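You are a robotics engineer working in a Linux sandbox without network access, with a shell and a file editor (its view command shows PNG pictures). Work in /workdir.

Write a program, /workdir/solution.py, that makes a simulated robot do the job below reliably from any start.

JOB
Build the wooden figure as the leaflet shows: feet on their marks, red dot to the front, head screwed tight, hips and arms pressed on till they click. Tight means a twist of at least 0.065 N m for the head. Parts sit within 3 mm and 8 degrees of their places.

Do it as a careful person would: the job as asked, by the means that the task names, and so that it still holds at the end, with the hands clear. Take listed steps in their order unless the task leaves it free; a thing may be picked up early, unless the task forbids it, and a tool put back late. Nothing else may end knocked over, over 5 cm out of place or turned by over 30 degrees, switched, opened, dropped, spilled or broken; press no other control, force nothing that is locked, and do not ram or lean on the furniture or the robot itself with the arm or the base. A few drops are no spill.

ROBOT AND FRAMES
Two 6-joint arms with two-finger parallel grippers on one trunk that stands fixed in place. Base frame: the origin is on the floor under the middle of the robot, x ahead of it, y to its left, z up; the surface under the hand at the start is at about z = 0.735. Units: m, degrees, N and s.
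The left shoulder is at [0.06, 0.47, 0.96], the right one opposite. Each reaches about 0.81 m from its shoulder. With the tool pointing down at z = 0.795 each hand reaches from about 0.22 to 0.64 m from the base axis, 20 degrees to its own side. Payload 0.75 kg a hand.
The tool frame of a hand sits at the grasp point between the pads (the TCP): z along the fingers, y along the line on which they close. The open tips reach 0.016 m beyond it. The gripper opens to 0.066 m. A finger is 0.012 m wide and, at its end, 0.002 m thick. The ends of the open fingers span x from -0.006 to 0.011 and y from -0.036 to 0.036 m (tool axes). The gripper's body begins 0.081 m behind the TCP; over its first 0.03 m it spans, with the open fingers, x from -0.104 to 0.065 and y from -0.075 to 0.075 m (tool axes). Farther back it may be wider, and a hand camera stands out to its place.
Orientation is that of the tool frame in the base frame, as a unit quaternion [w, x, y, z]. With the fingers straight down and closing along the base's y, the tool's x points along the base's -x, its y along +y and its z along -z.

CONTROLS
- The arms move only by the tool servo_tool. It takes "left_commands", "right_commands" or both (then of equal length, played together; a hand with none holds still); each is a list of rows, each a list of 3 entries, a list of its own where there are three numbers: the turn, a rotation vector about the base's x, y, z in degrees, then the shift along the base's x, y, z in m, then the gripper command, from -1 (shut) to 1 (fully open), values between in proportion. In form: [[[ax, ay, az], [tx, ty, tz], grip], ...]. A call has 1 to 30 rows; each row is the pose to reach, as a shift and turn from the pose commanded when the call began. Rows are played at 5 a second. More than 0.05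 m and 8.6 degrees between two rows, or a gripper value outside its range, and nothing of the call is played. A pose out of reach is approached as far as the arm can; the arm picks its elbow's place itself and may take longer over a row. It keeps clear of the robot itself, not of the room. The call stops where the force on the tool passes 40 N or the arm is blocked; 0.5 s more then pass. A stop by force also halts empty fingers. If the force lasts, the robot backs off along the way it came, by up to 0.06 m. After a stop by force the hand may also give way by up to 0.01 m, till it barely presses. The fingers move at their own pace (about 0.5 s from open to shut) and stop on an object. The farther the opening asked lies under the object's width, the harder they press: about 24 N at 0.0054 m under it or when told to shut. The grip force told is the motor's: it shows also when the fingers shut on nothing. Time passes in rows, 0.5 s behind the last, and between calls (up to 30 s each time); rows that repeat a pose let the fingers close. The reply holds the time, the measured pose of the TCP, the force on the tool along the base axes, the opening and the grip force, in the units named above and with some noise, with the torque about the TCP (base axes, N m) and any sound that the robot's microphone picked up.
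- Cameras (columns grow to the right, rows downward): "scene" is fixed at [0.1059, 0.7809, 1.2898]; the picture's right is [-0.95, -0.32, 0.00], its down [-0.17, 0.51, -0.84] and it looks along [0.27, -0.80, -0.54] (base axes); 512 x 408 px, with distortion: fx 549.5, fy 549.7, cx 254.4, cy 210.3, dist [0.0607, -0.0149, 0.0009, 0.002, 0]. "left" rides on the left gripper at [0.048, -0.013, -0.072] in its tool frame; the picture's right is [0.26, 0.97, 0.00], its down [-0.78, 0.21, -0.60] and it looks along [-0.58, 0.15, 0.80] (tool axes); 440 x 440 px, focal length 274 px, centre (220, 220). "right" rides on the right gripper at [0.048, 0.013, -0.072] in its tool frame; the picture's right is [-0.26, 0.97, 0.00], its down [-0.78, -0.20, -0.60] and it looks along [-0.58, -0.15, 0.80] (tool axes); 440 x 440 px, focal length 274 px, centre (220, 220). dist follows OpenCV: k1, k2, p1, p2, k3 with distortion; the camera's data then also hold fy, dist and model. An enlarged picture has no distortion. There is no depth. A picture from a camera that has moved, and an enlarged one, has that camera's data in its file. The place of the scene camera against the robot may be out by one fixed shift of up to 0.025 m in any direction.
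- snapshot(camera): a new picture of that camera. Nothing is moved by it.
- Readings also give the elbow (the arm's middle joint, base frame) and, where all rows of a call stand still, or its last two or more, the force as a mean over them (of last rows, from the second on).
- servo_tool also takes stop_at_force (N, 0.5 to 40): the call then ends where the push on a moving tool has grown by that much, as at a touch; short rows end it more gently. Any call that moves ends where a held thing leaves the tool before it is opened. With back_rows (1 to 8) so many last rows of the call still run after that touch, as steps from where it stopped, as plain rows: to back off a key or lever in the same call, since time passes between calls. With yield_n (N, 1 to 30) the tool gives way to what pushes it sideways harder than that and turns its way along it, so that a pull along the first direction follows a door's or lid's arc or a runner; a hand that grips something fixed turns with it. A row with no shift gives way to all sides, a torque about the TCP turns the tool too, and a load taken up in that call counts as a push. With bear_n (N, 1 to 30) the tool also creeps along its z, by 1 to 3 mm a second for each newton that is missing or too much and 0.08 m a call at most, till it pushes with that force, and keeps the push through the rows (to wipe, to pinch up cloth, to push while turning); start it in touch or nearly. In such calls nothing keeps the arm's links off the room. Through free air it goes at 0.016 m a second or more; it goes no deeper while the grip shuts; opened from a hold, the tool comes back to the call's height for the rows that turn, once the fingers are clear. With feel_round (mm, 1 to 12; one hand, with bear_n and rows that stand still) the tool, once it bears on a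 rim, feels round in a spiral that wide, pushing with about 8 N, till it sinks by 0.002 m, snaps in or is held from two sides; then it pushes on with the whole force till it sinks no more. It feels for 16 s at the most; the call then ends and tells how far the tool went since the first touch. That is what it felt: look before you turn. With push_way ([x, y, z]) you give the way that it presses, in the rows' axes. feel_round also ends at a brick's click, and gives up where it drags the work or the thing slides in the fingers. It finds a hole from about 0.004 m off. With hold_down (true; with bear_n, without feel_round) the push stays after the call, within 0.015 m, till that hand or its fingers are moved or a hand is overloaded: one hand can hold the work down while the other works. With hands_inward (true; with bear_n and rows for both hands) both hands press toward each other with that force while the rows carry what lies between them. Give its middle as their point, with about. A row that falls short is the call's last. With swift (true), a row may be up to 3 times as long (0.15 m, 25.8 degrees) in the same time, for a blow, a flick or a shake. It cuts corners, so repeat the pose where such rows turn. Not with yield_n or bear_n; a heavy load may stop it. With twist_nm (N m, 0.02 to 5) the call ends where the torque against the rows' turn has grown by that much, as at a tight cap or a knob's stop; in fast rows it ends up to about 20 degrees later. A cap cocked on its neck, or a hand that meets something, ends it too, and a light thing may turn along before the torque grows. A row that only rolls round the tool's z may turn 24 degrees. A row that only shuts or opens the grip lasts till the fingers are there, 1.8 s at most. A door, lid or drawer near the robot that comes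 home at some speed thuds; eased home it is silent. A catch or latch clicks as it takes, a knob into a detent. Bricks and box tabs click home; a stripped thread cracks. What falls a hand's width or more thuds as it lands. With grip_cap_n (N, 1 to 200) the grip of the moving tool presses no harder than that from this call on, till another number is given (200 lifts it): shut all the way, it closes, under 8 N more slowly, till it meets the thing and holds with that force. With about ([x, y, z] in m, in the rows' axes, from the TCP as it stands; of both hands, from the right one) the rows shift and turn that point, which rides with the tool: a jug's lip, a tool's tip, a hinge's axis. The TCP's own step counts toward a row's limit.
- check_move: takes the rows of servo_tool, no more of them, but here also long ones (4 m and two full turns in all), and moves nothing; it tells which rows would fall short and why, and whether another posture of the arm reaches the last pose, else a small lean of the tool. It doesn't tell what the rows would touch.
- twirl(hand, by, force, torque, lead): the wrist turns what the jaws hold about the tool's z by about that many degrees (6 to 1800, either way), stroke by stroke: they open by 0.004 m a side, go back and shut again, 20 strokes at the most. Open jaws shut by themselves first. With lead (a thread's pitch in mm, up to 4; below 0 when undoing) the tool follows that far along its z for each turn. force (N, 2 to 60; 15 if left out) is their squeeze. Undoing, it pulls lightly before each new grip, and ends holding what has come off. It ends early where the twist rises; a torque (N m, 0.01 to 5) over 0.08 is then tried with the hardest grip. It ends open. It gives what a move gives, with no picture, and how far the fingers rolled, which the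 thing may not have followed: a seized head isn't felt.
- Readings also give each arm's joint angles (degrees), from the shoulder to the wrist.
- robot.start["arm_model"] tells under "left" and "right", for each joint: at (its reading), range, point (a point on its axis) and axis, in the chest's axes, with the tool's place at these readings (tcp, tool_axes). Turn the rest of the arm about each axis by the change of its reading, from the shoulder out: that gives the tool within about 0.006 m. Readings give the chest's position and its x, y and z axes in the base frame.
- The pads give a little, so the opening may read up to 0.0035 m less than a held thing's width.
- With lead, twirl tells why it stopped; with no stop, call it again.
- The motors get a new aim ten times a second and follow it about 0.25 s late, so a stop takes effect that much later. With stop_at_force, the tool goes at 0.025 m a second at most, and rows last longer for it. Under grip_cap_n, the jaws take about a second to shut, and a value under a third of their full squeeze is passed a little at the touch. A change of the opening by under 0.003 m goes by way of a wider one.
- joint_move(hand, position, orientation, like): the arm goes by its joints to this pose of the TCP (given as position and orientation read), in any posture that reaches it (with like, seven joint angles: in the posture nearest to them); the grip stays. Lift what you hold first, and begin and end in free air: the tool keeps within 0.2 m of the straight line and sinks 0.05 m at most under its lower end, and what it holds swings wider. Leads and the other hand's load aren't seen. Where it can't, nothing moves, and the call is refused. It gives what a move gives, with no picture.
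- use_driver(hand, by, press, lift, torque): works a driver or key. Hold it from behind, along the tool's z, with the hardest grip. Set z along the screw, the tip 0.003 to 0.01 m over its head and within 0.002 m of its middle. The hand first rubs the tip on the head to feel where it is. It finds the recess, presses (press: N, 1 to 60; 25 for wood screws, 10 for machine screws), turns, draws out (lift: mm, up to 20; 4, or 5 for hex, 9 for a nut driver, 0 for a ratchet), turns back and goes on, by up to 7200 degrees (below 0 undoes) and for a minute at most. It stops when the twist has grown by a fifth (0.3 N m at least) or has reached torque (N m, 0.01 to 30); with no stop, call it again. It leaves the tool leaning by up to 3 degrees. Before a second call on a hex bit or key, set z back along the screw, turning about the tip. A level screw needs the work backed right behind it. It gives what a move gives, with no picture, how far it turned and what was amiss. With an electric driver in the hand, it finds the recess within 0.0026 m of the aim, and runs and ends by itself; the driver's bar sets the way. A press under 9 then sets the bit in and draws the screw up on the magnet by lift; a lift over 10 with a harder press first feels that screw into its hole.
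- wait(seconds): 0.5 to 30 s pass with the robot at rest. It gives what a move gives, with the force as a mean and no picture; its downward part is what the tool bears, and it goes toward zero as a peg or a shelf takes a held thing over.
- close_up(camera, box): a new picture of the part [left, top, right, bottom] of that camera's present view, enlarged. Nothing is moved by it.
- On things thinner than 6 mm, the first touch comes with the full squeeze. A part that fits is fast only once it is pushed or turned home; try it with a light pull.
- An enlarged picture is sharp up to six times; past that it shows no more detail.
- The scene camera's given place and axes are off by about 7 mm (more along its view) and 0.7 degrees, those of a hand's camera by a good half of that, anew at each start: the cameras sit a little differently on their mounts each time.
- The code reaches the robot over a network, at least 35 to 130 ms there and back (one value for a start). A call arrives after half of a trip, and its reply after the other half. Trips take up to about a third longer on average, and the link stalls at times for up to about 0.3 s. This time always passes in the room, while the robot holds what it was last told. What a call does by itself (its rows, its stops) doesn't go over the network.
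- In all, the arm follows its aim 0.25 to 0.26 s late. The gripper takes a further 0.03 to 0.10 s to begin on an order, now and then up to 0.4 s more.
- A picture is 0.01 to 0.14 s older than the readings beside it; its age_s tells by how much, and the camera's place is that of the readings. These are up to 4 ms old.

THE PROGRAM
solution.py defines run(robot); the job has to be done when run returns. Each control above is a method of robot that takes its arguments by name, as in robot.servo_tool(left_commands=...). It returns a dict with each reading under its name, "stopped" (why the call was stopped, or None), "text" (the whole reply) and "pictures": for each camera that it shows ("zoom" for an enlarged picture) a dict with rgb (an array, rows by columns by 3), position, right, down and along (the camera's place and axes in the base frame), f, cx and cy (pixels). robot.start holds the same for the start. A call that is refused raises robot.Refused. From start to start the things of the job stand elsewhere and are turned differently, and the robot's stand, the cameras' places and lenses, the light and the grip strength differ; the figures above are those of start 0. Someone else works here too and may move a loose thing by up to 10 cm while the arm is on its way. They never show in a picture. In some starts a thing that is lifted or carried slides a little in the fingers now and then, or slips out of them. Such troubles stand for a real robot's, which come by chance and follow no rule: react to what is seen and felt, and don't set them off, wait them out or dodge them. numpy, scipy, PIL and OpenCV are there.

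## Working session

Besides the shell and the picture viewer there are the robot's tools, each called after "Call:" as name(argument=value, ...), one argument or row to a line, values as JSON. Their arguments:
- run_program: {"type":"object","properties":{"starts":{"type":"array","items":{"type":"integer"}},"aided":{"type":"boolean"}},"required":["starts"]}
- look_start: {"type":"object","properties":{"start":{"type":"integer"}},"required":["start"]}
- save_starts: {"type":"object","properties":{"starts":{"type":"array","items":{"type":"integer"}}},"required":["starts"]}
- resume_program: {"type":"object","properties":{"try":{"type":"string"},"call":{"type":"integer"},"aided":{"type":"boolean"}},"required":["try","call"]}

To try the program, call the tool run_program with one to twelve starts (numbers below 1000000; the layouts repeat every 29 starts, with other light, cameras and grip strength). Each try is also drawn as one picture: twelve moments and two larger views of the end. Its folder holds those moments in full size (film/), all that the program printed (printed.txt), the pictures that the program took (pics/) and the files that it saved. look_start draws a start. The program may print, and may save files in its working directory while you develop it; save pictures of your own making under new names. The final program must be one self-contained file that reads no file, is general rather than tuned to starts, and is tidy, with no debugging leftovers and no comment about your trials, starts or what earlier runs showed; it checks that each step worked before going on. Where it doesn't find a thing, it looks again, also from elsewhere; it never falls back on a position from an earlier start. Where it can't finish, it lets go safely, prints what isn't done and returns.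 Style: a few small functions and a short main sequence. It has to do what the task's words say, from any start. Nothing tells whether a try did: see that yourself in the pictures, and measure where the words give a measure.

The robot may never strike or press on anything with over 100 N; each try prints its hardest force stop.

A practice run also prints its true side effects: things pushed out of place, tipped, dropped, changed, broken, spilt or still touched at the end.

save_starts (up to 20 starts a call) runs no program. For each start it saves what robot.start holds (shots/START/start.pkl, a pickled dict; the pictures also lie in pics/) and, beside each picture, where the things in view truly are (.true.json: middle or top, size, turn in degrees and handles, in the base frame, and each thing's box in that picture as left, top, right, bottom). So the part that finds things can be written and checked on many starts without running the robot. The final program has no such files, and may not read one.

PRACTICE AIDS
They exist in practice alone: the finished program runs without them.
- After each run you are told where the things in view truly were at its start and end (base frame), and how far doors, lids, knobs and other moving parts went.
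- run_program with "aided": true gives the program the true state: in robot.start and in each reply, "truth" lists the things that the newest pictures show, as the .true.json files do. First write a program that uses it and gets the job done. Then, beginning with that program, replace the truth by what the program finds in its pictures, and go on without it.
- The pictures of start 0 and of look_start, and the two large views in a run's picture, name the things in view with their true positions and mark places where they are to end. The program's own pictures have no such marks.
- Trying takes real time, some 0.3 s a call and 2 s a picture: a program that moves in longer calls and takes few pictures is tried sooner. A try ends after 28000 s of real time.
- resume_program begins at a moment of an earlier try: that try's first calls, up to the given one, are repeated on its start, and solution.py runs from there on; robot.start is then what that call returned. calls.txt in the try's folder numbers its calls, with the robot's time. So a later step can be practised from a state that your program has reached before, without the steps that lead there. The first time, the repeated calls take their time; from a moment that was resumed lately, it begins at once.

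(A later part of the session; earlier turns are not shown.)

```bash
cd /workdir && cat src/h_plan.py src/j_main.py
```

```text
# ---------------------------------------------------------------- choosing grasps and viewpoints

ALL_ROUND = np.arange(0, 360, 15)

# Where the fingers meet a part (mm), the frame in which they point down at no lean, their azimuths in it, the width
# between them, how far their tips reach past that place, and a penalty; from 1 on, the grip only serves on the table.
Grip = namedtuple("Grip", "place frame azimuths width depths penalty")


def limb_grips(*rows):
    """Grips across the limbs of a flat arm, from the rows (x, z, slope of the limb, width, penalty)."""
    return [Grip((x, 0, z), spin(1, rad(slope)) @ spin(0, rad(roll)), (0, 180), width, (4, 2.5), penalty)
            for x, z, slope, width, penalty in rows for roll in (80, 90, 100)]


def girth_grip(z, width, depths, penalty=0):
    return Grip((0, 0, z), np.eye(4), ALL_ROUND, width, depths, penalty)


def end_grip(length):
    return Grip((0, 0, length / 2), spin(0, np.pi / 2), (0, 180), length, (3.5,), 1.4)


GRIPS = {
    "shin": [girth_grip(45, 17.1, (9, 5)), girth_grip(27, 14, (4,), 1), end_grip(56)],
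    "thigh": [girth_grip(39, 21.3, (10, 6)), girth_grip(16, 17, (4,), 1), end_grip(56)],
    "hips": [Grip((0, 0, 41), np.eye(4), (0, 90, 180, 270), 4.9, (8, 5), 0),
             Grip((0, 0, 9), np.eye(4), (0, 180), 30.4, (5,), 0.6), Grip((0, 0, 9), np.eye(4), (90, 270), 50, (6,), 1),
             Grip((0, 0, 72), np.eye(4), (0, 90, 180, 270), 4.9, (4,), 1)],
    "waist": [girth_grip(7.5, 24, (4.5, 2.5)), end_grip(14)],
    "chest": [Grip((0, 0, 31), np.eye(4), (0, 180), 29.2, (11,), 0),
              Grip((0, 0, 11), np.eye(4), (90, 270), 38.5, (5,), 0.8),
              *(Grip((0, 0, 21), spin(0, rad(face)), (0, 180), 42, (6,), 1) for face in (-90, 90))],
    "neck": [girth_grip(6.3, 14, (3.5,)), end_grip(11)],
    "head": [girth_grip(19.5, 25.7, (11, 6)), end_grip(34)],
    "hanging arm": limb_grips((16.9, -29.5, 72.3, 12, 0), (13, -17, 72.3, 13.8, 1), (22.7, -54, 81.6, 11.8, 0.7)),
    "waving arm": limb_grips((-15.5, 1.3, 4.6, 13.8, 0), (-31, 2.6, 4.6, 12.2, 0.7), (-51.2, 13.1, 53, 11.8, 1)),
    "base": [Grip((0, 0, z), np.eye(4), (90, 270), 29.6, (9,), 0) for z in (40, 70, 100)],
    "steady": [Grip((0, 0, 9), np.eye(4), (0, 180), 30.4, (12,), 0),
               Grip((0, 0, 9), np.eye(4), (90, 270), 50, (9,), 0.3)],
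}
SPARE, APPROACH = 0.01, 0.035

# Tool poses in a part's frame, as the hand comes to it and as the shut fingers have squared it.
Grasp = namedtuple("Grasp", "tool held width penalty")


@cache
def grasps_of(name, purpose=None):
    """The grasps at which the gripper is clear of a part."""
    found, tree = [], cKDTree(skin_of(SHAPES[name]))
    skews = [spin(axis, rad(a)) for axis in (0, 2) for a in (-20, 20)] * ((purpose or name) in ("hips", "chest"))
    for grip in GRIPS[purpose or name]:
        azimuth, lean = grid(grip.azimuths, np.arange(-180, 180, 10))
        square = shift(*np.array(grip.place) / 1000) @ grip.frame @ tool_turn(azimuth, lean)
        variants = [(square, np.eye(4), depth, grip.penalty + 0.25 * k) for k, depth in enumerate(grip.depths)]
        variants += [(square[lean % 20 == 10], skew, grip.depths[-1], 1.3) for skew in skews]
        for turns, skew, depth, penalty in variants:
            offset = shift(0 if name == "head" else -0.0033, 0, (depth - 16) / 1000)
            centres = gripper_centres(turns @ skew @ offset, grip.width / 1000 + 0.003)
            clear = (tree.query(centres, distance_upper_bound=0.047)[0] > BALLS[:, 3]).all(1)
            found += [(T @ skew @ offset, T @ offset, grip.width / 1000, penalty) for T in turns[clear]]
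    return Grasp(*map(np.array, zip(*found)))


def merit(hand, room, paths, openings, heavy=False):
    """How good each path of tool poses (n x k) is for reach and clearance; -inf where it will not do.

    The straighter the arm, the larger the force that its friction feigns, above all under a heavy load.
    """
    keys = np.c_[np.rint(paths[:, 0, :3].reshape(len(paths), -1) * 3000), np.rint(openings * 1e4)] + 0.0
    _, first, back = np.unique(keys, axis=0, return_index=True, return_inverse=True)
    q, reach = hand.solve(paths[first])
    reach, gaps, openings = reach.min(1), np.full(len(first), 0.03), openings[first]
    gaps[WRIST * -paths[first, 0, 2, 2] + paths[first, 0, 2, 3] < TABLE + 0.046] = 0
    for k, opening in itertools.product(range(q.shape[1]), np.unique(openings)):
        alive = (reach > rad(2)) & (gaps > 0.0004) & (openings == opening)
        if alive.any():
            gaps[alive] = np.minimum(gaps[alive], room.clearance(hand, q[alive, k], opening, lift=0.004))
    score = np.minimum(reach / rad(18), 1) + 1.5 * np.sqrt(np.clip(gaps / 0.008, 0, 1))
    score -= (4 if heavy else 0.2) * (1 / np.sin(np.clip(q[..., 2].min(1) - KINK, 0.2, np.pi / 2)) - 1)
    return np.where((reach > rad(2)) & (gaps > 0.0004), score, -np.inf)[back.ravel()]


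def lean_of(T):
    """The tool's lean in degrees, counted positive where the hand camera is on the lower side."""
    return deg(np.arccos(np.clip(-T[..., 2, 2], -1, 1))) * np.where(T[..., 2, 0] < 0.1, 1, -1)


Plan = namedtuple("Plan", "score hand thing grasp held width goal drop then", defaults=[None])


def pick_merit(world, hand, thing, grasps):
    tools = thing.pose @ grasps.tool
    paths = np.stack([tools, backed(tools, 0.015), backed(tools, APPROACH), raised(tools, 0.03)], 1)
    score = merit(hand, world.room(), paths, grasps.width + SPARE, thing.name == "base")
    return score - grasps.penalty - 0.4 * (lean_of(tools) / 45) ** 2


def place_merit(world, hand, thing, tools, widths, drop):
    """Merit of lowering a part by the drop to these tool poses, letting go and drawing back."""
    low, above = raised(tools, 0.001), [raised(tools, height) for height in (drop / 2, drop + 0.003, drop + 0.016)]
    paths = np.stack([low, backed(low, 0.02), backed(low, 0.045), *above], 1)
    return merit(hand, world.room([thing]), paths, widths + 0.006, thing.name == "base")


def plans_for(world, hands, thing, goals, step=None, handed=False):
    """Ways to take a part, from its place or the other hand, to goal poses on the table or figure, best first."""
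    grasps, plans, screwed = grasps_of(thing.name), [], step is not None and step.name == "head"
    drop = step.slide / 1000 if step else 0.006
    for hand in hands:
        picks = -grasps.penalty if handed else pick_merit(world, hand, thing, grasps)
        usable = (picks > -np.inf) & (grasps.penalty < (1 if step else 2))
        g, k = (a.ravel() for a in np.meshgrid(np.arange(len(goals)), np.flatnonzero(usable)))
        tools = goals[g] @ grasps.held[k]
        fits = abs(lean_of(tools)) < (2 if screwed else 120)
        g, k, tools = g[fits], k[fits], tools[fits]
        if len(k):
            score = picks[k] + place_merit(world, hand, thing, tools, grasps.width[k], drop)
            score -= 0.5 * np.minimum(abs(lean_of(tools) - 28) / 45, 1.5) ** 2
            score -= 0.1 * screwed * hand.solve(tools)[0][:, 5]
            order = np.argsort(-score)
            best = set(order[:20 if handed else 6]) | set(order[np.unique(g[order], return_index=True)[1]])
            plans += [Plan(score[n], hand, thing, *(field[k[n]] for field in grasps[:3]), goals[g[n]], drop)
                      for n in best if score[n] > -np.inf]
    return sorted(plans, key=lambda plan: -plan.score)


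def least_gaps(centres, other_centres, radii):
    distances = norm(centres[..., None, :] - other_centres[..., None, :, :], axis=-1)
    return (distances - radii[:, None] - radii).min((-2, -1))


def meeting(world, giving, taking):
    """The giver's plan, ending at the best place in free air that suits the grasps of both hands."""
    poses = placed(np.eye(4), RANDOM.uniform((0.24, -0.15, 0.82), (0.5, 0.15, 1.1), (6000, 3)))
    poses[:, :3, :3] = Rotation.random(len(poses), RANDOM).as_matrix()
    reach = np.minimum(*(plan.hand.solve(poses @ plan.held)[1] for plan in (giving, taking)))
    poses = poses[np.argsort(poses[:, 2, 3] - np.minimum(reach, 0.3) * 3)[:80]]
    room, score, arms = world.room([giving.thing]), giving.score + taking.score - 5 * (poses[:, 2, 3] - 0.82), []
    for plan in (giving, taking):
        tools, openings = poses @ plan.held, np.full(len(poses), plan.width + SPARE)
        score += merit(plan.hand, room, np.stack([tools, backed(tools, 0.045)], 1), openings)
        centres, radii = arm_balls(plan.hand, plan.hand.solve(tools)[0], 0)
        arms.append(centres[:, radii > 0.0125])
    score[least_gaps(*arms, radii[radii > 0.0125]) < 0.02] = -np.inf
    score[room.distance(apply(poses, load_of(giving.thing, np.eye(4)))).min(1) < 0.035] = -np.inf
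    return giving._replace(score=score.max(), goal=poses[score.argmax()], then=taking)


def handover_plans(world, hands, thing, goals, step):
    """Ways for one hand to hold a part up, so that the other can take it with a grasp that serves for the step."""
    grasps, plans = grasps_of(thing.name), []
    for hand in hands:
        picks = pick_merit(world, hand, thing, grasps)
        usable = np.argsort(-picks)[:min((picks > -np.inf).sum(), 150)]
        for taking in plans_for(world, [hand.other] * (len(usable) > 0), thing, goals, step, handed=True)[:20]:
            gaps = np.minimum(*(least_gaps(gripper_centres(grasps.held[usable], grasps.width[usable] + spare),
                                           gripper_centres(taking.held, taking.width + SPARE - spare), BALLS[:, 3])
                                for spare in (0, SPARE)))
            score = np.where(gaps > 0.003, picks[usable] + np.minimum(gaps, 0.015) / 0.005, -np.inf)
            giving = Plan(score.max(), hand, thing, *(field[usable[score.argmax()]] for field in grasps[:3]), None, 0)
            plans.append(meeting(world, giving, taking) if giving.score > -np.inf else giving)
    return [plan for plan in plans if plan.score > -np.inf]


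def passable(world, plan):
    """Whether the hand has free paths to the part, and with the part to above its goal."""
    hand, thing, start = plan.hand, plan.thing, plan.thing.pose @ plan.grasp
    stops = home(hand), backed(start, APPROACH), raised(start, 0.03), raised(plan.goal @ plan.held, plan.drop + 0.016)
    q, load = hand.solve(np.array(stops))[0], load_of(thing, inv(plan.held))
    if route(hand, world.room(), *q[:2], plan.width + SPARE) is None:
        return False
    return world.holds(thing.name, thing.pose) or route(hand, world.room([thing]), *q[2:], plan.width, load) is not None


def best_of(world, plans):
    """The best passable plan, or after setbacks one of the better ones; None if there is none."""
    plans = sorted(plans, key=lambda plan: 0.3 * world.setbacks * RANDOM.random() - plan.score)
    return next((plan for plan in plans[:25] if passable(world, plan)), None)


def free_spots(world, without, radius, worth):
    """Places on the bare table with that much room around them, ranked by the room and by worth(places)."""
    spots, points = MAP[::2, ::2].reshape(-1, 3), world.room(without).tree.data
    edge = ndimage.distance_transform_edt(world.ground == TABLE)[::2, ::2].ravel() * CELL
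    low, tall = (cKDTree(points[points[:, 2] > TABLE + height, :2]).query(spots[:, :2])[0] for height in (-0.01, 0.12))
    spare = np.min([low, edge, spots[:, 0] - STAND[0]], 0) - radius
    score, chosen = np.minimum(spare, 0.04) + 0.5 * np.minimum(tall - radius, 0.13) + worth(spots), []
    for k in np.argsort(-np.where(spare > 0.005, score, -9))[:(spare > 0.005).sum()]:
        if len(chosen) < 14 and all(norm(spots[k] - spot) > 0.035 for spot in chosen):
            chosen.append(spots[k])
    return chosen


def reaches_to(places):
    """The level distances of places from the nearer and from the farther shoulder."""
    return np.sort([norm((places - shoulder(side))[..., :2], axis=-1) for side in SIDE], 0)


def within_reach(places):
    """How well both hands can get at parts that rest at these places."""
    return np.minimum(places[:, 0], 0.27) - 0.5 * np.maximum(reaches_to(places)[1], 0.56)


def resting_poses(world, thing):
    """Sets of poses at free spots, turned every way, in which a part stands upright or lies as it did."""
    rests = [] if thing.name.endswith("arm") else [np.eye(4)]
    if thing.pose[2, 2] < 0.45:
        rests.append(placed(thing.pose, np.zeros(3)))
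    sets, turns = [], spin(2, rad(ALL_ROUND[::2]))
    for rest in rests:
        points = apply(rest, skin_of(thing.shape))
        middle = np.r_[(points.min(0) + points.max(0))[:2] / 2, points[:, 2].min()]
        spots = free_spots(world, [thing], norm((points - middle)[:, :2], axis=1).max(), within_reach)
        sets += [(k, shift(*spot) @ turns @ shift(*-middle) @ rest) for k, spot in enumerate(spots)]
    return [poses for _, poses in sorted(sets, key=lambda item: item[0])]


def standing_plans(world, hands, thing):
    """Ways to take a part and to stand it upright, or lay an arm flat, at its own place."""
    upright = shift(*thing.middle[:2], TABLE) @ spin(2, rad(ALL_ROUND[::3]))
    return plans_for(world, hands, thing, thing.pose[None] if thing.name.endswith("arm") else upright)


def relay_plans(world, hands, thing, onward):
    """Ways to put a part elsewhere on the table, scored also by the plans that onward(part) then finds."""
    found, pose = [], thing.pose
    for count, goals in enumerate(resting_poses(world, thing)):
        scores = {}
        for plan in plans_for(world, hands, thing, goals):
            key = 0 if thing.name in ROUND and goals[0, 2, 2] > 0.99 else plan.goal.tobytes()
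            if key not in scores:
                thing.pose = plan.goal
                scores[key], thing.pose = max((after.score for after in onward(thing)), default=-np.inf), pose
            found += [plan._replace(score=min(plan.score, scores[key]))] * int(scores[key] > -np.inf)
        if any(plan.score > 4 - 0.25 * count for plan in found):
            break
    return found


def handiness(places, fronts=(-1, 0)):
    """How well both hands can work on a figure that stands at these places and faces these ways; 0 at best."""
    near, far = reaches_to(places)
    askew = np.arccos(np.clip(-np.asarray(fronts)[..., 0], -1, 1))
    flaws = (near - 0.505) / 0.01, (far - 0.6) / 0.06, (0.3 - places[..., 0]) / 0.05, askew / rad(35) - 0.2
    return -sum(np.maximum(flaw, 0) for flaw in flaws)


def in_the_way(things, places):
    """For each thing, whether it would be in the way of the base at each of the places."""
    return np.array([cKDTree(thing.skin[:, :2]).query(places[..., :2])[0] < 0.071 for thing in things])


def standing_of(base, facing=True):
    """How handy the base is where it stands; low if it is not flat on the table."""
    return handiness(base.pose[:3, 3], base.pose[:2, 1] if facing else (-1, 0)) - 6 * perched(base.pose)


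def base_site(world, base):
    """The handiest place for the base with few parts in the way; its present place if that is nearly as good."""
    def worth(places):
        crowd = in_the_way([thing for thing in world.loose if thing is not base], places).sum(0)
        return handiness(places) - 0.5 * crowd - 2 * norm((places - base.pose[:3, 3])[..., :2], axis=-1)

    spots = free_spots(world, world.loose, 0.062, lambda places: 0.1 * worth(places))
    return spots[0] if spots and worth(spots[0]) > standing_of(base, False) + 0.6 else base.pose[:3, 3]


def base_plans(world, hands, base, site):
    """Ways to bring the base to the site and to turn it to face the robot, or at least more nearly so."""
    goals = shift(*site[:2], DISC) @ spin(2, rad(90 + np.array([0, -15, 15, -45, 45, -90, 90, -135, 135, 180])))
    gains = handiness(goals[:, :3, 3], goals[:, :2, 1]) - standing_of(base)
    return [plan._replace(score=plan.score + 1.5 * handiness(site, plan.goal[:2, 1]))
            for plan in plans_for(world, hands, base, goals[gains > 0.4])]


def observer_post(world, hand, tools, point, shunned):
    """A pose from which the other hand sees the point from the side while this hand passes these poses.

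    Where it can, it keeps away from the shunned directions.
    """
    observer = hand.other
    azimuth, lean, roll, distance, dip = grid(ALL_ROUND, (5, 20, 35, 50), (-35, 0, 35), (0.17, 0.22, 0.29), (4, 20))
    poses = observer.aimed(point, tool_turn(azimuth, lean, roll), distance, dip)
    q, reach = observer.solve(poses)
    sight = unit((poses @ observer.mount)[:, :3, 3] - point)
    own = unit(((tools[0] @ hand.mount)[:3, 3] - point) * [1, 1, 0])
    score = (2 * np.minimum(abs(sight @ np.cross(own, UP)), 0.9) - 2.5 * abs(sight[:, 2] - 0.2) - 3 * distance
             + 0.4 * np.minimum(reach / rad(15), 1) - abs(roll) / 300 - 0.05 * abs(q - observer.q).max(1))
    score -= sum(3 * soft((unit(sight[:, :2]) @ unit(way[:2]) - 0.75) / 0.3) for way in shunned)
    worker = hand.solve(tools)[0]
    things = [thing.skin for thing in world.figure + world.loose if thing is not hand.held]
    room = Room([world.fixed, arm_skin(hand, worker, 0.04)] + things)
    blinds = Room([arm_skin(hand, worker[0], hand.opening, 0)] + things)
    order = np.argsort(-np.where(reach > rad(4), score, -99))[:(reach > rad(4)).sum()]
    for batch in np.array_split(order, len(order) // 60 + 1):
        rays = point + sight[batch, None] * np.linspace(0.03, 0.15, 21)[:, None]
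        good = (room.clearance(observer, q[batch], observer.opening) > 0.014) & (blinds.distance(rays).min(1) > 0.006)
        for k in batch[good][:3]:
            if route(observer, world.room([hand.held], observer), observer.q, q[k], observer.opening) is not None:
                return poses[k]
    raise Trouble("there is no place to watch from")


# ---------------------------------------------------------------- the job

def put_on(world, fitting):
    """Brings the part in the hand to its seat, makes it fast there, and lets go."""
    hand, name = fitting.hand, fitting.step.name
    set_opening(world, hand.other, FULL_OPENING)
    if world.holds(name, fitting.thing.pose):
        fitting.watch()
    else:
        fitting.engage()
    if name == "head":
        screw_on(world, hand)
    else:
        fitting.lower(0.003)
        fitting.follow()
        if name in CLICKING:
            fitting.press()
        else:
            fitting.lower(-0.004)
    let_go(hand)
    if name == "head":
        let_go(hand.other)


def recheck_first_foot(world, fitting):
    """Opens the other shin's step again, unless the fingers have passed that shin without turning it."""
    fitting.step = world.done[0]
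    fitting.thing = world.reopen(fitting.step)
    if fitting.check(rad(4)):
        world.finish(fitting.thing)


def carry_out(world, hands, step):
    """Does one step of the leaflet, and sets the part right again till it passes the check."""
    for leeway in {"chest": (3, 4, 6), "shin": (3.5, 4.5, 6)}.get(step.name, (5.5, 5.5, 6.5)):
        fitting = Fitting(world, fetch(world, hands, step), step)
        put_on(world, fitting)
        if fitting.check(rad(leeway)):
            break
    else:
        raise Trouble(f"the {step.name} does not sit in its place")
    world.clicks = fitting.hand.rig.clicks
    world.finish(fitting.thing)
    if len(world.done) == 2 and world.reopened < 3:
        recheck_first_foot(world, fitting)


def clear_hands(world, hands):
    """Lets go of everything, and takes the hands out of the way."""
    empty_hands(world, hands)
    for hand in sorted(hands, key=lambda hand: -hand.tool[2, 3]):
        travel_home(world, hand)


def build(world, hands):
    """Looks over the table and does all the steps that are left."""
    if world.base is None:
        calibrate(world, hands)
    else:
        clear_hands(world, hands)
        inspect(world, hands)
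    survey(world, hands)
    if not world.done and not any(world.holds(thing.name, thing.pose) for thing in world.loose):
        shift_base(world, hands)
        if missing_parts(world):
            clear_hands(world, hands)
            survey(world, hands)
    while world.todo:
        carry_out(world, hands, world.todo[0])


def keep_trying(task, world, hands):
    """Repeats a task after each setback till it is through, or till too many come without a step getting done."""
    world.setbacks = 0
    while world.setbacks < 8:
        try:
            return task(world, hands)
        except (Trouble, ValueError, IndexError, cv2.error) as trouble:
            print("Setback:", trouble)
            world.setbacks += 1


def run(robot):
    hands, world = Rig(robot).hands, World()
    keep_trying(build, world, hands)
    keep_trying(clear_hands, world, hands)
    left = [step.name for step in world.todo]
    print("Not done: " + ", ".join(left) if left else "The figure is built.")
```

```bash
cd /workdir && cat src/d_hand.py src/e_world.py
```

```text
# ---------------------------------------------------------------- the robot

FULL_OPENING = 0.066
BACKLASH = rad([0.15, 0.65, 0.3, 0.05, 0.05, 0.05])
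PLAIN_FINGERS = [untraced(finger) for finger in FINGERS]


class Trouble(Exception):
    """A step has not worked, but another attempt may."""


class Rig:
    """The robot with its two hands, its newest readings and the number of clicks it has heard."""

    def __init__(self, robot):
        self.robot, self.readings, self.clicks = robot, dict(robot.start), 0
        self.hands = [Hand(self, side) for side in SIDE]

    def call(self, control, **arguments):
        try:
            reply = getattr(self.robot, control)(**arguments)
        except self.robot.Refused as refusal:
            raise Trouble(f"{control} was refused: {refusal}")
        self.readings.update(reply)
        self.clicks += bool(re.search("heard:.*(snap|click)", reply["text"]))
        return reply


class Hand:
    """One arm. Poses are true ones: the readings corrected by the calibration."""

    def __init__(self, rig, side):
        self.rig, self.side = rig, side
        self.offsets, self.stand, self.mount = np.zeros(6), np.eye(4), camera_mount(side)
        self.cast, self.lag, self.grip = np.array([0.1, 0.0]), np.zeros(6), 1.0
        self.held, self.hold, self.command = None, None, self.reading

    def read(self, name):
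        return self.rig.readings[f"{self.side}_{name}"]

    @property
    def other(self):
        return self.rig.hands[self is self.rig.hands[0]]

    @property
    def opening(self):
        return self.read("grip_width")

    @property
    def reading(self):
        T = shift(*self.read("position"))
        T[:3, :3] = Rotation.from_quat(np.roll(self.read("orientation"), -1)).as_matrix()
        return T

    @property
    def q(self):
        return joints(self.side, self.reading)[0]

    @property
    def tool(self):
        return self.tool_at(self.q)

    def tool_at(self, q):
        return self.stand @ links(self.side, q + self.offsets)[2]

    def solve(self, T):
        return joints(self.side, inv(self.stand) @ T, self.offsets)

    def rows(self, aims):
        """Rows of servo_tool that lead from the present joint angles through the aims."""
        lead = wrap(joints(self.side, self.command)[0] - self.q)
        return [gap(self.command, T) for T in links(self.side, np.asarray(aims) + lead)[2]]

    def servo(self, rows, **options):
        commands = [[deg(row[:3]).tolist(), row[3:].tolist(), self.grip] for row in rows]
        reply = self.rig.call("servo_tool", **{self.side + "_commands": commands}, **options)
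        cut_short = reply["stopped"] or "out of reach" in reply["text"]
        self.command = self.reading if cut_short else nudge(self.command, rows[-1])
        return reply

    def take_command(self):
        """Commands the pose that is read, so that the commanded pose is known from here on."""
        self.command = self.reading
        self.rig.call("joint_move", hand=self.side, position=list(self.read("position")),
                      orientation=list(self.read("orientation")), like=list(self.read("joint angles")))

    def roll(self, angle, step, **options):
        """Turns the last joint alone by the angle, so many degrees a row."""
        angles = np.linspace(0, angle, int(abs(angle) / rad(step)) + 2)[1:]
        return self.servo([np.r_[self.command[:3, 2] * a, 0, 0, 0] for a in np.r_[angles, angle, angle]], **options)

    def spaced(self, corners, step, angle):
        """Joint angles along straight joint moves through the corners, in steps of limited size."""
        path = []
        for a, b in itertools.pairwise(corners):
            T = links(self.side, np.linspace(a, b, 7))[2]
            far = norm(np.diff(T[:, :3, 3], axis=0), axis=1).max() * 6 / step
            wide = max(norm(turn_of(T[1:] @ inv(T[:-1])), axis=1).max() * 6, abs(b - a).max() / 1.5) / rad(angle)
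            path += list(np.linspace(a, b, int(max(far, wide)) + 2)[1:])

    def play(self, path, touching=False, slow=False):
        """Follows joint angles, leading each joint by the play that its friction causes.

        Friction alone can trip the force limit of a stretched arm, so a path in free air goes on slowly after a stop,
        as long as it makes headway.
        """
        while len(path):
            start, lag, aims = self.q, self.lag, [self.q]
            for q, step in zip(path[:24], np.diff(np.vstack([start, path[:24]]), axis=0)):
                lag = np.clip(lag + 5 * step, -BACKLASH, BACKLASH)
                aims.append(q + lag - self.lag)
            aims = self.spaced(aims, 0.046, 8)[:29]
            stopped = self.servo(self.rows(np.vstack([aims, aims[-1]])))["stopped"]
            self.lag = self.lag + aims[-1] - self.q
            if stopped or not touching:
                self.lag = np.clip(self.lag, -BACKLASH, BACKLASH)
            if stopped and (touching or "force" not in stopped or slow and norm(self.q - start) < 0.04):
                raise Trouble(f"the {self.side} hand was stopped: {stopped}")
            if stopped:
                rest = path[norm(path[:24] - self.q, axis=1).argmin():]
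                return self.play(self.spaced([self.q, *rest], 0.008, 2), slow=True)
            path = path[24:]

    def line(self, goal, step=0.012, touching=False):
        """Moves the tool straight to a pose."""
        start = self.tool
        way = gap(start, goal)
        count = int(max(norm(way[3:]) / step, norm(way[:3]) / (8 * step))) + 1
        path, room = self.solve(np.array([nudge(start, way * k / count) for k in range(1, count + 1)]))
        if room.min() < -rad(4) or abs(np.diff(np.vstack([self.q, path]), axis=0)).max() > 1:
            raise Trouble(f"the {self.side} hand cannot reach that far")
        self.play(path, touching)

    def settle(self, goal, within=0.001, attempts=4):
        """Repeats small corrections till the tool rests near the pose; gives the distance that is left."""
        for attempt in range(attempts + 1):
            miss = gap(self.tool, goal)
            miss = np.hypot(norm(miss[3:]), 0.05 * norm(miss[:3]))
            if miss < within or attempt == attempts:
                return miss
            self.line(goal)

    def open_to(self, width):
        self.grip = float(np.clip(2 * width / FULL_OPENING - 1, -1, 1))
        self.servo(np.zeros((4, 6)))

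    def gripper(self, T, fingers=PLAIN_FINGERS):
        """The (shape, pose) of the fingers of this hand with its tool at T."""
        return [(shape, T @ shift(0, s * self.opening / 2, 0)) for shape, s in zip(fingers, (1, -1))]

    def look(self, point=None, radius=0.0):
        """A picture of the whole view, or one enlarged to the ball of that radius about a point."""
        if point is None:
            reply = self.rig.call("snapshot", camera=self.side)
        else:
            X = apply(inv(self.tool @ self.mount), point)
            half = float(np.clip(274 * radius / max(X[2], 0.01), 37, 220))
            u, v = np.clip(220 + 274 * X[:2] / max(X[2], 0.01), half, 440 - half).tolist()
            reply = self.rig.call("close_up", camera=self.side, box=[u - half, v - half, u + half, v + half])
        picture = next(iter(reply["pictures"].values()))
        camera = self.tool @ self.mount
        if point is None:
            self.cast = colour_cast(picture["rgb"])
        other = self.other.gripper(self.other.tool, FINGERS) + [(GRIPPER_BODY, self.other.tool)]
        return View(picture, camera, self.cast, self.gripper(inv(self.mount)), other)

    def aimed(self, point, turns, distance, dip=0.0):
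        """Tool poses with the given turns whose camera sees the point so many degrees off the fingertips."""
        sight = np.stack([0 * dip, -np.sin(rad(dip)), np.cos(rad(dip))], -1) * np.asarray(distance)[..., None]
        return placed(turns, point - (turns[..., :3, :3] @ apply(self.mount, sight)[..., None])[..., 0])


# ---------------------------------------------------------------- the table top, and moving clear of it

def gripper_balls():
    """Balls (x, y, z, radius, side of the finger that carries it) which fill a shut gripper, in m."""
    balls = []
    for z, s in itertools.product((14.5, 11, 6, 0, -8, -18, -30, -45, -60), (1, -1)):
        t = (16 - z) / 42
        r = max(1.5, 1.2 + 7.3 * t)
        across = np.linspace(0.8 * r - 1.3 - 15.5 * t, 8.9 + 9.2 * t - 0.8 * r, 3)
        balls += [(x, s * (0.7 + 11.7 * t), z, r, s) for x in across]
    balls += [(x, y, -94, 14, 0) for x in (-18, 18) for y in np.linspace(-65, 65, 8)]
    balls += [(0, y, -112, 30, 0) for y in (-48, -20, 20, 48)]
    balls += [(x, 0, -119, 34, 0) for x in (-80, -50)] + [(50, y, -84, 19, 0) for y in (-13, 13)]
    balls += [(0, 0, z, 46, 0) for z in (-130, -165, -200)]
    return np.array(balls) * [0.001, 0.001, 0.001, 0.001, 1]


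BALLS = gripper_balls()
BALL_SKIN = unit(ball(1)[::3])


def gripper_centres(tools, openings):
    return apply(tools, BALLS[:, :3] + np.multiply.outer(openings, np.outer(BALLS[:, 4], [0, 0.5, 0])))


def arm_balls(hand, q, opening):
    """Centres and radii of balls that fill the gripper and the forearm at the joint angles q (n x 6)."""
    elbow, wrist, tool = (hand.stand @ T for T in links(hand.side, q + hand.offsets))
    forearm = np.linspace(wrist[:, :3, 3], elbow[:, :3, 3], 6, axis=1)[:, 1:]
    return np.concatenate([gripper_centres(tool, opening), forearm], 1), np.r_[BALLS[:, 3], [0.045] * 5]


class Thing:
    def __init__(self, name, pose):
        self.name, self.pose, self.shape = name, pose, SHAPES[name]

    @property
    def skin(self):
        return apply(self.pose, skin_of(self.shape))

    @property
    def middle(self):
        points = self.skin
        return (points.min(0) + points.max(0)) / 2


class Room:
    """What a hand has to keep clear of: points of things, the table and the robot's own stand."""

    def __init__(self, points):
        self.tree = cKDTree(np.vstack(points + [[0, 0, 0]]))

    def distance(self, points, limit=0.08, lift=0.0):
        near = np.minimum(self.tree.query(points, distance_upper_bound=limit)[0], limit)
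        stand = norm(np.maximum(points[..., ::2] - STAND, 0), axis=-1)
        column = np.hypot(norm(abs(points[..., :2]) - [0.06, 0.47], axis=-1), np.maximum(points[..., 2] - 0.97, 0))
        floor = points[..., 2] - TABLE
        return np.min([near, floor + lift * (floor > 0.0019), stand, column - 0.08], 0)

    def clearance(self, hand, q, opening, load=None, lift=0.0):
        """The least gap at each of the joint angles q; load holds points that ride on the tool."""
        centres, radii = arm_balls(hand, q, opening)
        small = radii < 0.0125
        gaps = [(self.distance(centres[:, small], 0.04, lift) - radii[small]).min(1),
                (self.distance(centres[:, ~small], 0.078) - radii[~small] - 0.003).min(1)]
        if load is not None:
            gaps.append(self.distance(apply(hand.tool_at(q), load), 0.03).min(1))
        return np.min(gaps, 0)


def arm_skin(hand, q, opening, margin=0.012):
    """Points all over an arm, and over what it holds, at one or more sets of joint angles."""
    q = np.reshape(q, (-1, 6))
    centres, radii = arm_balls(hand, q, opening)
    skins = [centres[:, :, None] + (radii[:, None, None] + margin) * BALL_SKIN]
    if hand.held:
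        skins.append(apply(hand.tool_at(q), load_of(hand.held, hand.hold)))
    return thinned(np.vstack([skin.reshape(-1, 3) for skin in skins]), 0.008)


# A part, what it goes onto, its place in the figure (mm), and how far it slides down from the tip that it meets.
Step = namedtuple("Step", "name support place slide")
STEPS = [Step("shin", "base", (13, 0, 0), 123.5), Step("shin", "base", (-13, 0, 0), 123.5),
         Step("thigh", "base", (13, 0, 56), 67.5), Step("thigh", "base", (-13, 0, 56), 67.5),
         Step("hips", "base", (0, 0, 112), 11.5), Step("waist", "hips", (0, 0, 140), 75),
         Step("chest", "hips", (0, 0, 154), 61), Step("neck", "hips", (0, 0, 196), 19),
         Step("head", "hips", (0, 0, 207), 8),
         Step("hanging arm", "chest", (36, 0, 188), 9.6), Step("waving arm", "chest", (-36, 0, 188), 9.6)]
SLIDING, CLICKING = ("thigh", "waist", "neck"), ("hips", "hanging arm", "waving arm")
ROUND = (*SLIDING, "head")
SLACK = np.array([0.006, 0.006, 0.035, 0.0004, 0.0004, 0.0004, 0.008, 0.008, 0.06, 0.0003, 0.0003, 0.0004])


def frames_of(base, slack):
    """The figure's frame as the base, the hips and the chest carry it, given the slack of the last two."""
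    hips = base @ shift(0, 0, 0.118) @ twist(slack[:6]) @ shift(0, 0, -0.118)
    return {"base": base, "hips": hips, "chest": hips @ shift(0, 0, 0.175) @ twist(slack[6:]) @ shift(0, 0, -0.175)}


def ceiling():
    """Points above all that may be on the table, with the leaflet at its back."""
    x, y = grid(np.arange(0.2, 0.8, 0.012), np.arange(-0.4, 0.6, 0.012))
    return np.c_[x, y, np.clip(0.88 + 1.6 * (x - 0.5) + 0.9 * np.maximum(-0.2 - y, 0), 0.88, 1.02)]


class World:
    """The base's pose, the steps that are done on it, the loose parts, and points of everything else."""

    def __init__(self):
        self.base, self.slack, self.done, self.loose = None, np.zeros(12), [], []
        self.fixed, self.ground, self.handled = ceiling(), None, None
        self.clicks = self.setbacks = self.reopened = 0

    @property
    def todo(self):
        return [step for step in STEPS if step not in self.done]

    def bodies(self, base, slack):
        """The (shape, pose) of the base and the parts on it; the neck has too much play to be traced."""
        frames = frames_of(base, slack)
        return [(SHAPES["base"], base)] + [
            ((BACKGROUND if step.name == "neck" else SHAPES)[step.name],
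             frames.get(step.name, frames[step.support]) @ shift(*np.array(step.place) / 1000)) for step in self.done]

    @property
    def figure(self):
        if self.base is None:
            return []
        names = ["base"] + [step.name for step in self.done]
        return [Thing(name, pose) for name, (_, pose) in zip(names, self.bodies(self.base, self.slack))]

    def built_shape(self):
        """The lumps of the parts on the base, in the base's frame."""
        return [Lump(apply(pose, lump.points) * 1000, lump.kind, lump.traced)
                for shape, pose in self.bodies(np.eye(4), self.slack)[1:] for lump in shape]

    def seat(self, step):
        """The pose that the step's part is to have: on its support, and square to the base."""
        seat = frames_of(self.base, self.slack)[step.support] @ shift(*np.array(step.place) / 1000)
        return seat @ spin(2, heading((inv(seat) @ self.base)[:, 0]))

    def tip(self, step):
        return apply(self.seat(step), UP * (step.slide - 8.6 * step.name.endswith("arm")) / 1000)

    def holds(self, name, pose):
        """Whether a part at this pose is on the rod, spine or peg where the next step wants it."""
        step = self.todo[0]
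        if self.base is None or name != step.name:
            return False
        offset = apply(inv(self.seat(step)), pose[:3, 3])
        return norm(offset[:2]) < 0.004 and -0.006 < offset[2] < step.slide / 1000 - 0.002

    def finish(self, thing):
        """Notes that a loose part is in its place, which completes the next step."""
        self.loose.remove(thing)
        self.done.append(self.todo[0])
        self.base, self.setbacks = settled(self.base), 0

    def reopen(self, step):
        """Takes a step as not yet done, and gives its part, which now counts as loose."""
        self.done.remove(step)
        self.loose.append(Thing(step.name, self.seat(step)))
        self.reopened += 1
        return self.loose[-1]

    def room(self, without=(), hand=None):
        """The obstacles but for some things; with a hand, its other hand is one of them."""
        points = [self.fixed] + [thing.skin for thing in self.figure + self.loose if thing not in without]
        return Room(points + ([arm_skin(hand.other, hand.other.q, hand.other.opening)] if hand else []))

    def background(self, without=()):
        return [(BACKGROUND[thing.name], thing.pose) for thing in self.figure + self.loose if thing not in without]


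def level(base):
    """The base's pose as it stands flat on the table."""
    return shift(*base[:2, 3], DISC) @ spin(2, heading(base[:, 0]))


def perched(base):
    """Whether the base rests on something else than the table."""
    return base[2, 3] > DISC + 0.0035


def settled(base):
    return base if perched(base) else level(base)


def load_of(thing, hold):
    """Sparse points of a thing in the frame of the tool that holds it."""
    return thinned(apply(hold, skin_of(thing.shape)), 0.007)


def home(hand):
    """A pose high up at the side, from which the camera overlooks the middle of the table."""
    return placed(tool_turn(78 * SIDE[hand.side], -3), [0.28, -0.36 * SIDE[hand.side], 1.08])


def detours(hand, q, straighter):
    """Joint angles of poses above, behind, inside and beside a pose, with the elbow at most so much straighter."""
    T = hand.tool_at(q)
    inward = unit((shoulder(hand.side) - T[:3, 3]) * [1, 1, 0])
    ways = [height * UP - back * T[:3, 2] + near * inward for height, back, near in [
        (0.05, 0, 0), (0.02, 0.05, 0), (0.11, 0, 0), (0, 0.12, 0), (0.08, 0.04, 0.04), (0.18, 0, 0.03), (0.24, 0, 0.08),
        (0.04, 0, 0.02), (0.09, 0, 0.06)]]
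    found, room = hand.solve(placed(T, T[:3, 3] + np.vstack([ways, rings([(0.05, 0.05), (0.15, 0.08)], count=6)])))
    return list(found[(room > 0) & (found[:, 2] > min(q[2], rad(68)) - rad(straighter))])


def route(hand, room, start, goal, opening, load=None):
    """The shortest of a few joint paths that keeps a margin, save near its ends, or None."""
    ends, rest = np.array([start, goal]), hand.solve(home(hand))[0]
    at_ends, places = room.clearance(hand, ends, opening, load), hand.tool_at(ends)[:, :3, 3]
    checked = {}

    def clear(a, b, margin):
        key = a.tobytes() + b.tobytes()
        if key not in checked:
            q = hand.spaced([a, b], 0.014, 5)
            away = norm(hand.tool_at(q)[:, None, :3, 3] - places, axis=2)
            gaps = room.clearance(hand, q, opening, load)
            checked[key] = gaps[gaps <= (np.minimum(at_ends, 0.012) - 0.002 + 0.2 * away).min(1)].min(initial=1)
        return checked[key] > margin

    for margin, straighter in ((0.02, 4), (0.009, 4), (0.009, 90), (0.003, 4), (0.003, 90)):
        if clear(start, goal, margin):
            return hand.spaced([start, goal], 0.028, 6)
        first, last = ([q] + [d for d in detours(hand, q, straighter) if clear(q, d, margin)] for q in ends)
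        choices = [[a, *middle, b] for a in first for b in last for middle in ([], [rest], [(a + b + rest) / 3])]
        choices.sort(key=lambda c: (abs(np.diff([start, *c, goal], axis=0)) * [3, 3, 2, 1, 1, 0.7]).max(1).sum())
        for corners in choices:
            if all(clear(a, b, margin) for a, b in itertools.pairwise(corners)):
                return hand.spaced([start, *corners, goal], 0.028, 6)


def travel(world, hand, goal, within=0.004, has_priority=True):
    """Takes a hand to a pose along a free path; the other hand makes way where it has to."""
    q, reach = hand.solve(goal)
    if reach < -rad(3):
        raise Trouble(f"a place is out of the {hand.side} hand's reach")
    if norm(gap(hand.tool, goal) * [0.05, 0.05, 0.05, 1, 1, 1]) < within:
        return
    load = load_of(hand.held, hand.hold) if hand.held else None
    path = route(hand, world.room([hand.held], hand), hand.q, q, hand.opening, load)
    if path is None and has_priority and hand.other.grip > -1:
        travel(world, hand.other, home(hand.other), 0.025, has_priority=False)
        path = route(hand, world.room([hand.held], hand), hand.q, q, hand.opening, load)
    if path is None:
        raise Trouble(f"there is no free path for the {hand.side} hand")
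    hand.play(path)
    if hand.settle(goal, within) > within + 0.008:
        raise Trouble(f"the {hand.side} hand did not get to its place")


def travel_home(world, hand):
    travel(world, hand, home(hand), 0.025)


def set_opening(world, hand, width):
    """Sets the empty fingers to a width; where they could meet something in doing so, the hand goes home first."""
    if abs(hand.opening - width) > 0.002:
        openings = np.linspace(hand.opening, width, 4)
        if world.room().clearance(hand, np.tile(hand.q, (4, 1)), openings).min() < 0.004:
            travel_home(world, hand)
        hand.open_to(width)
```

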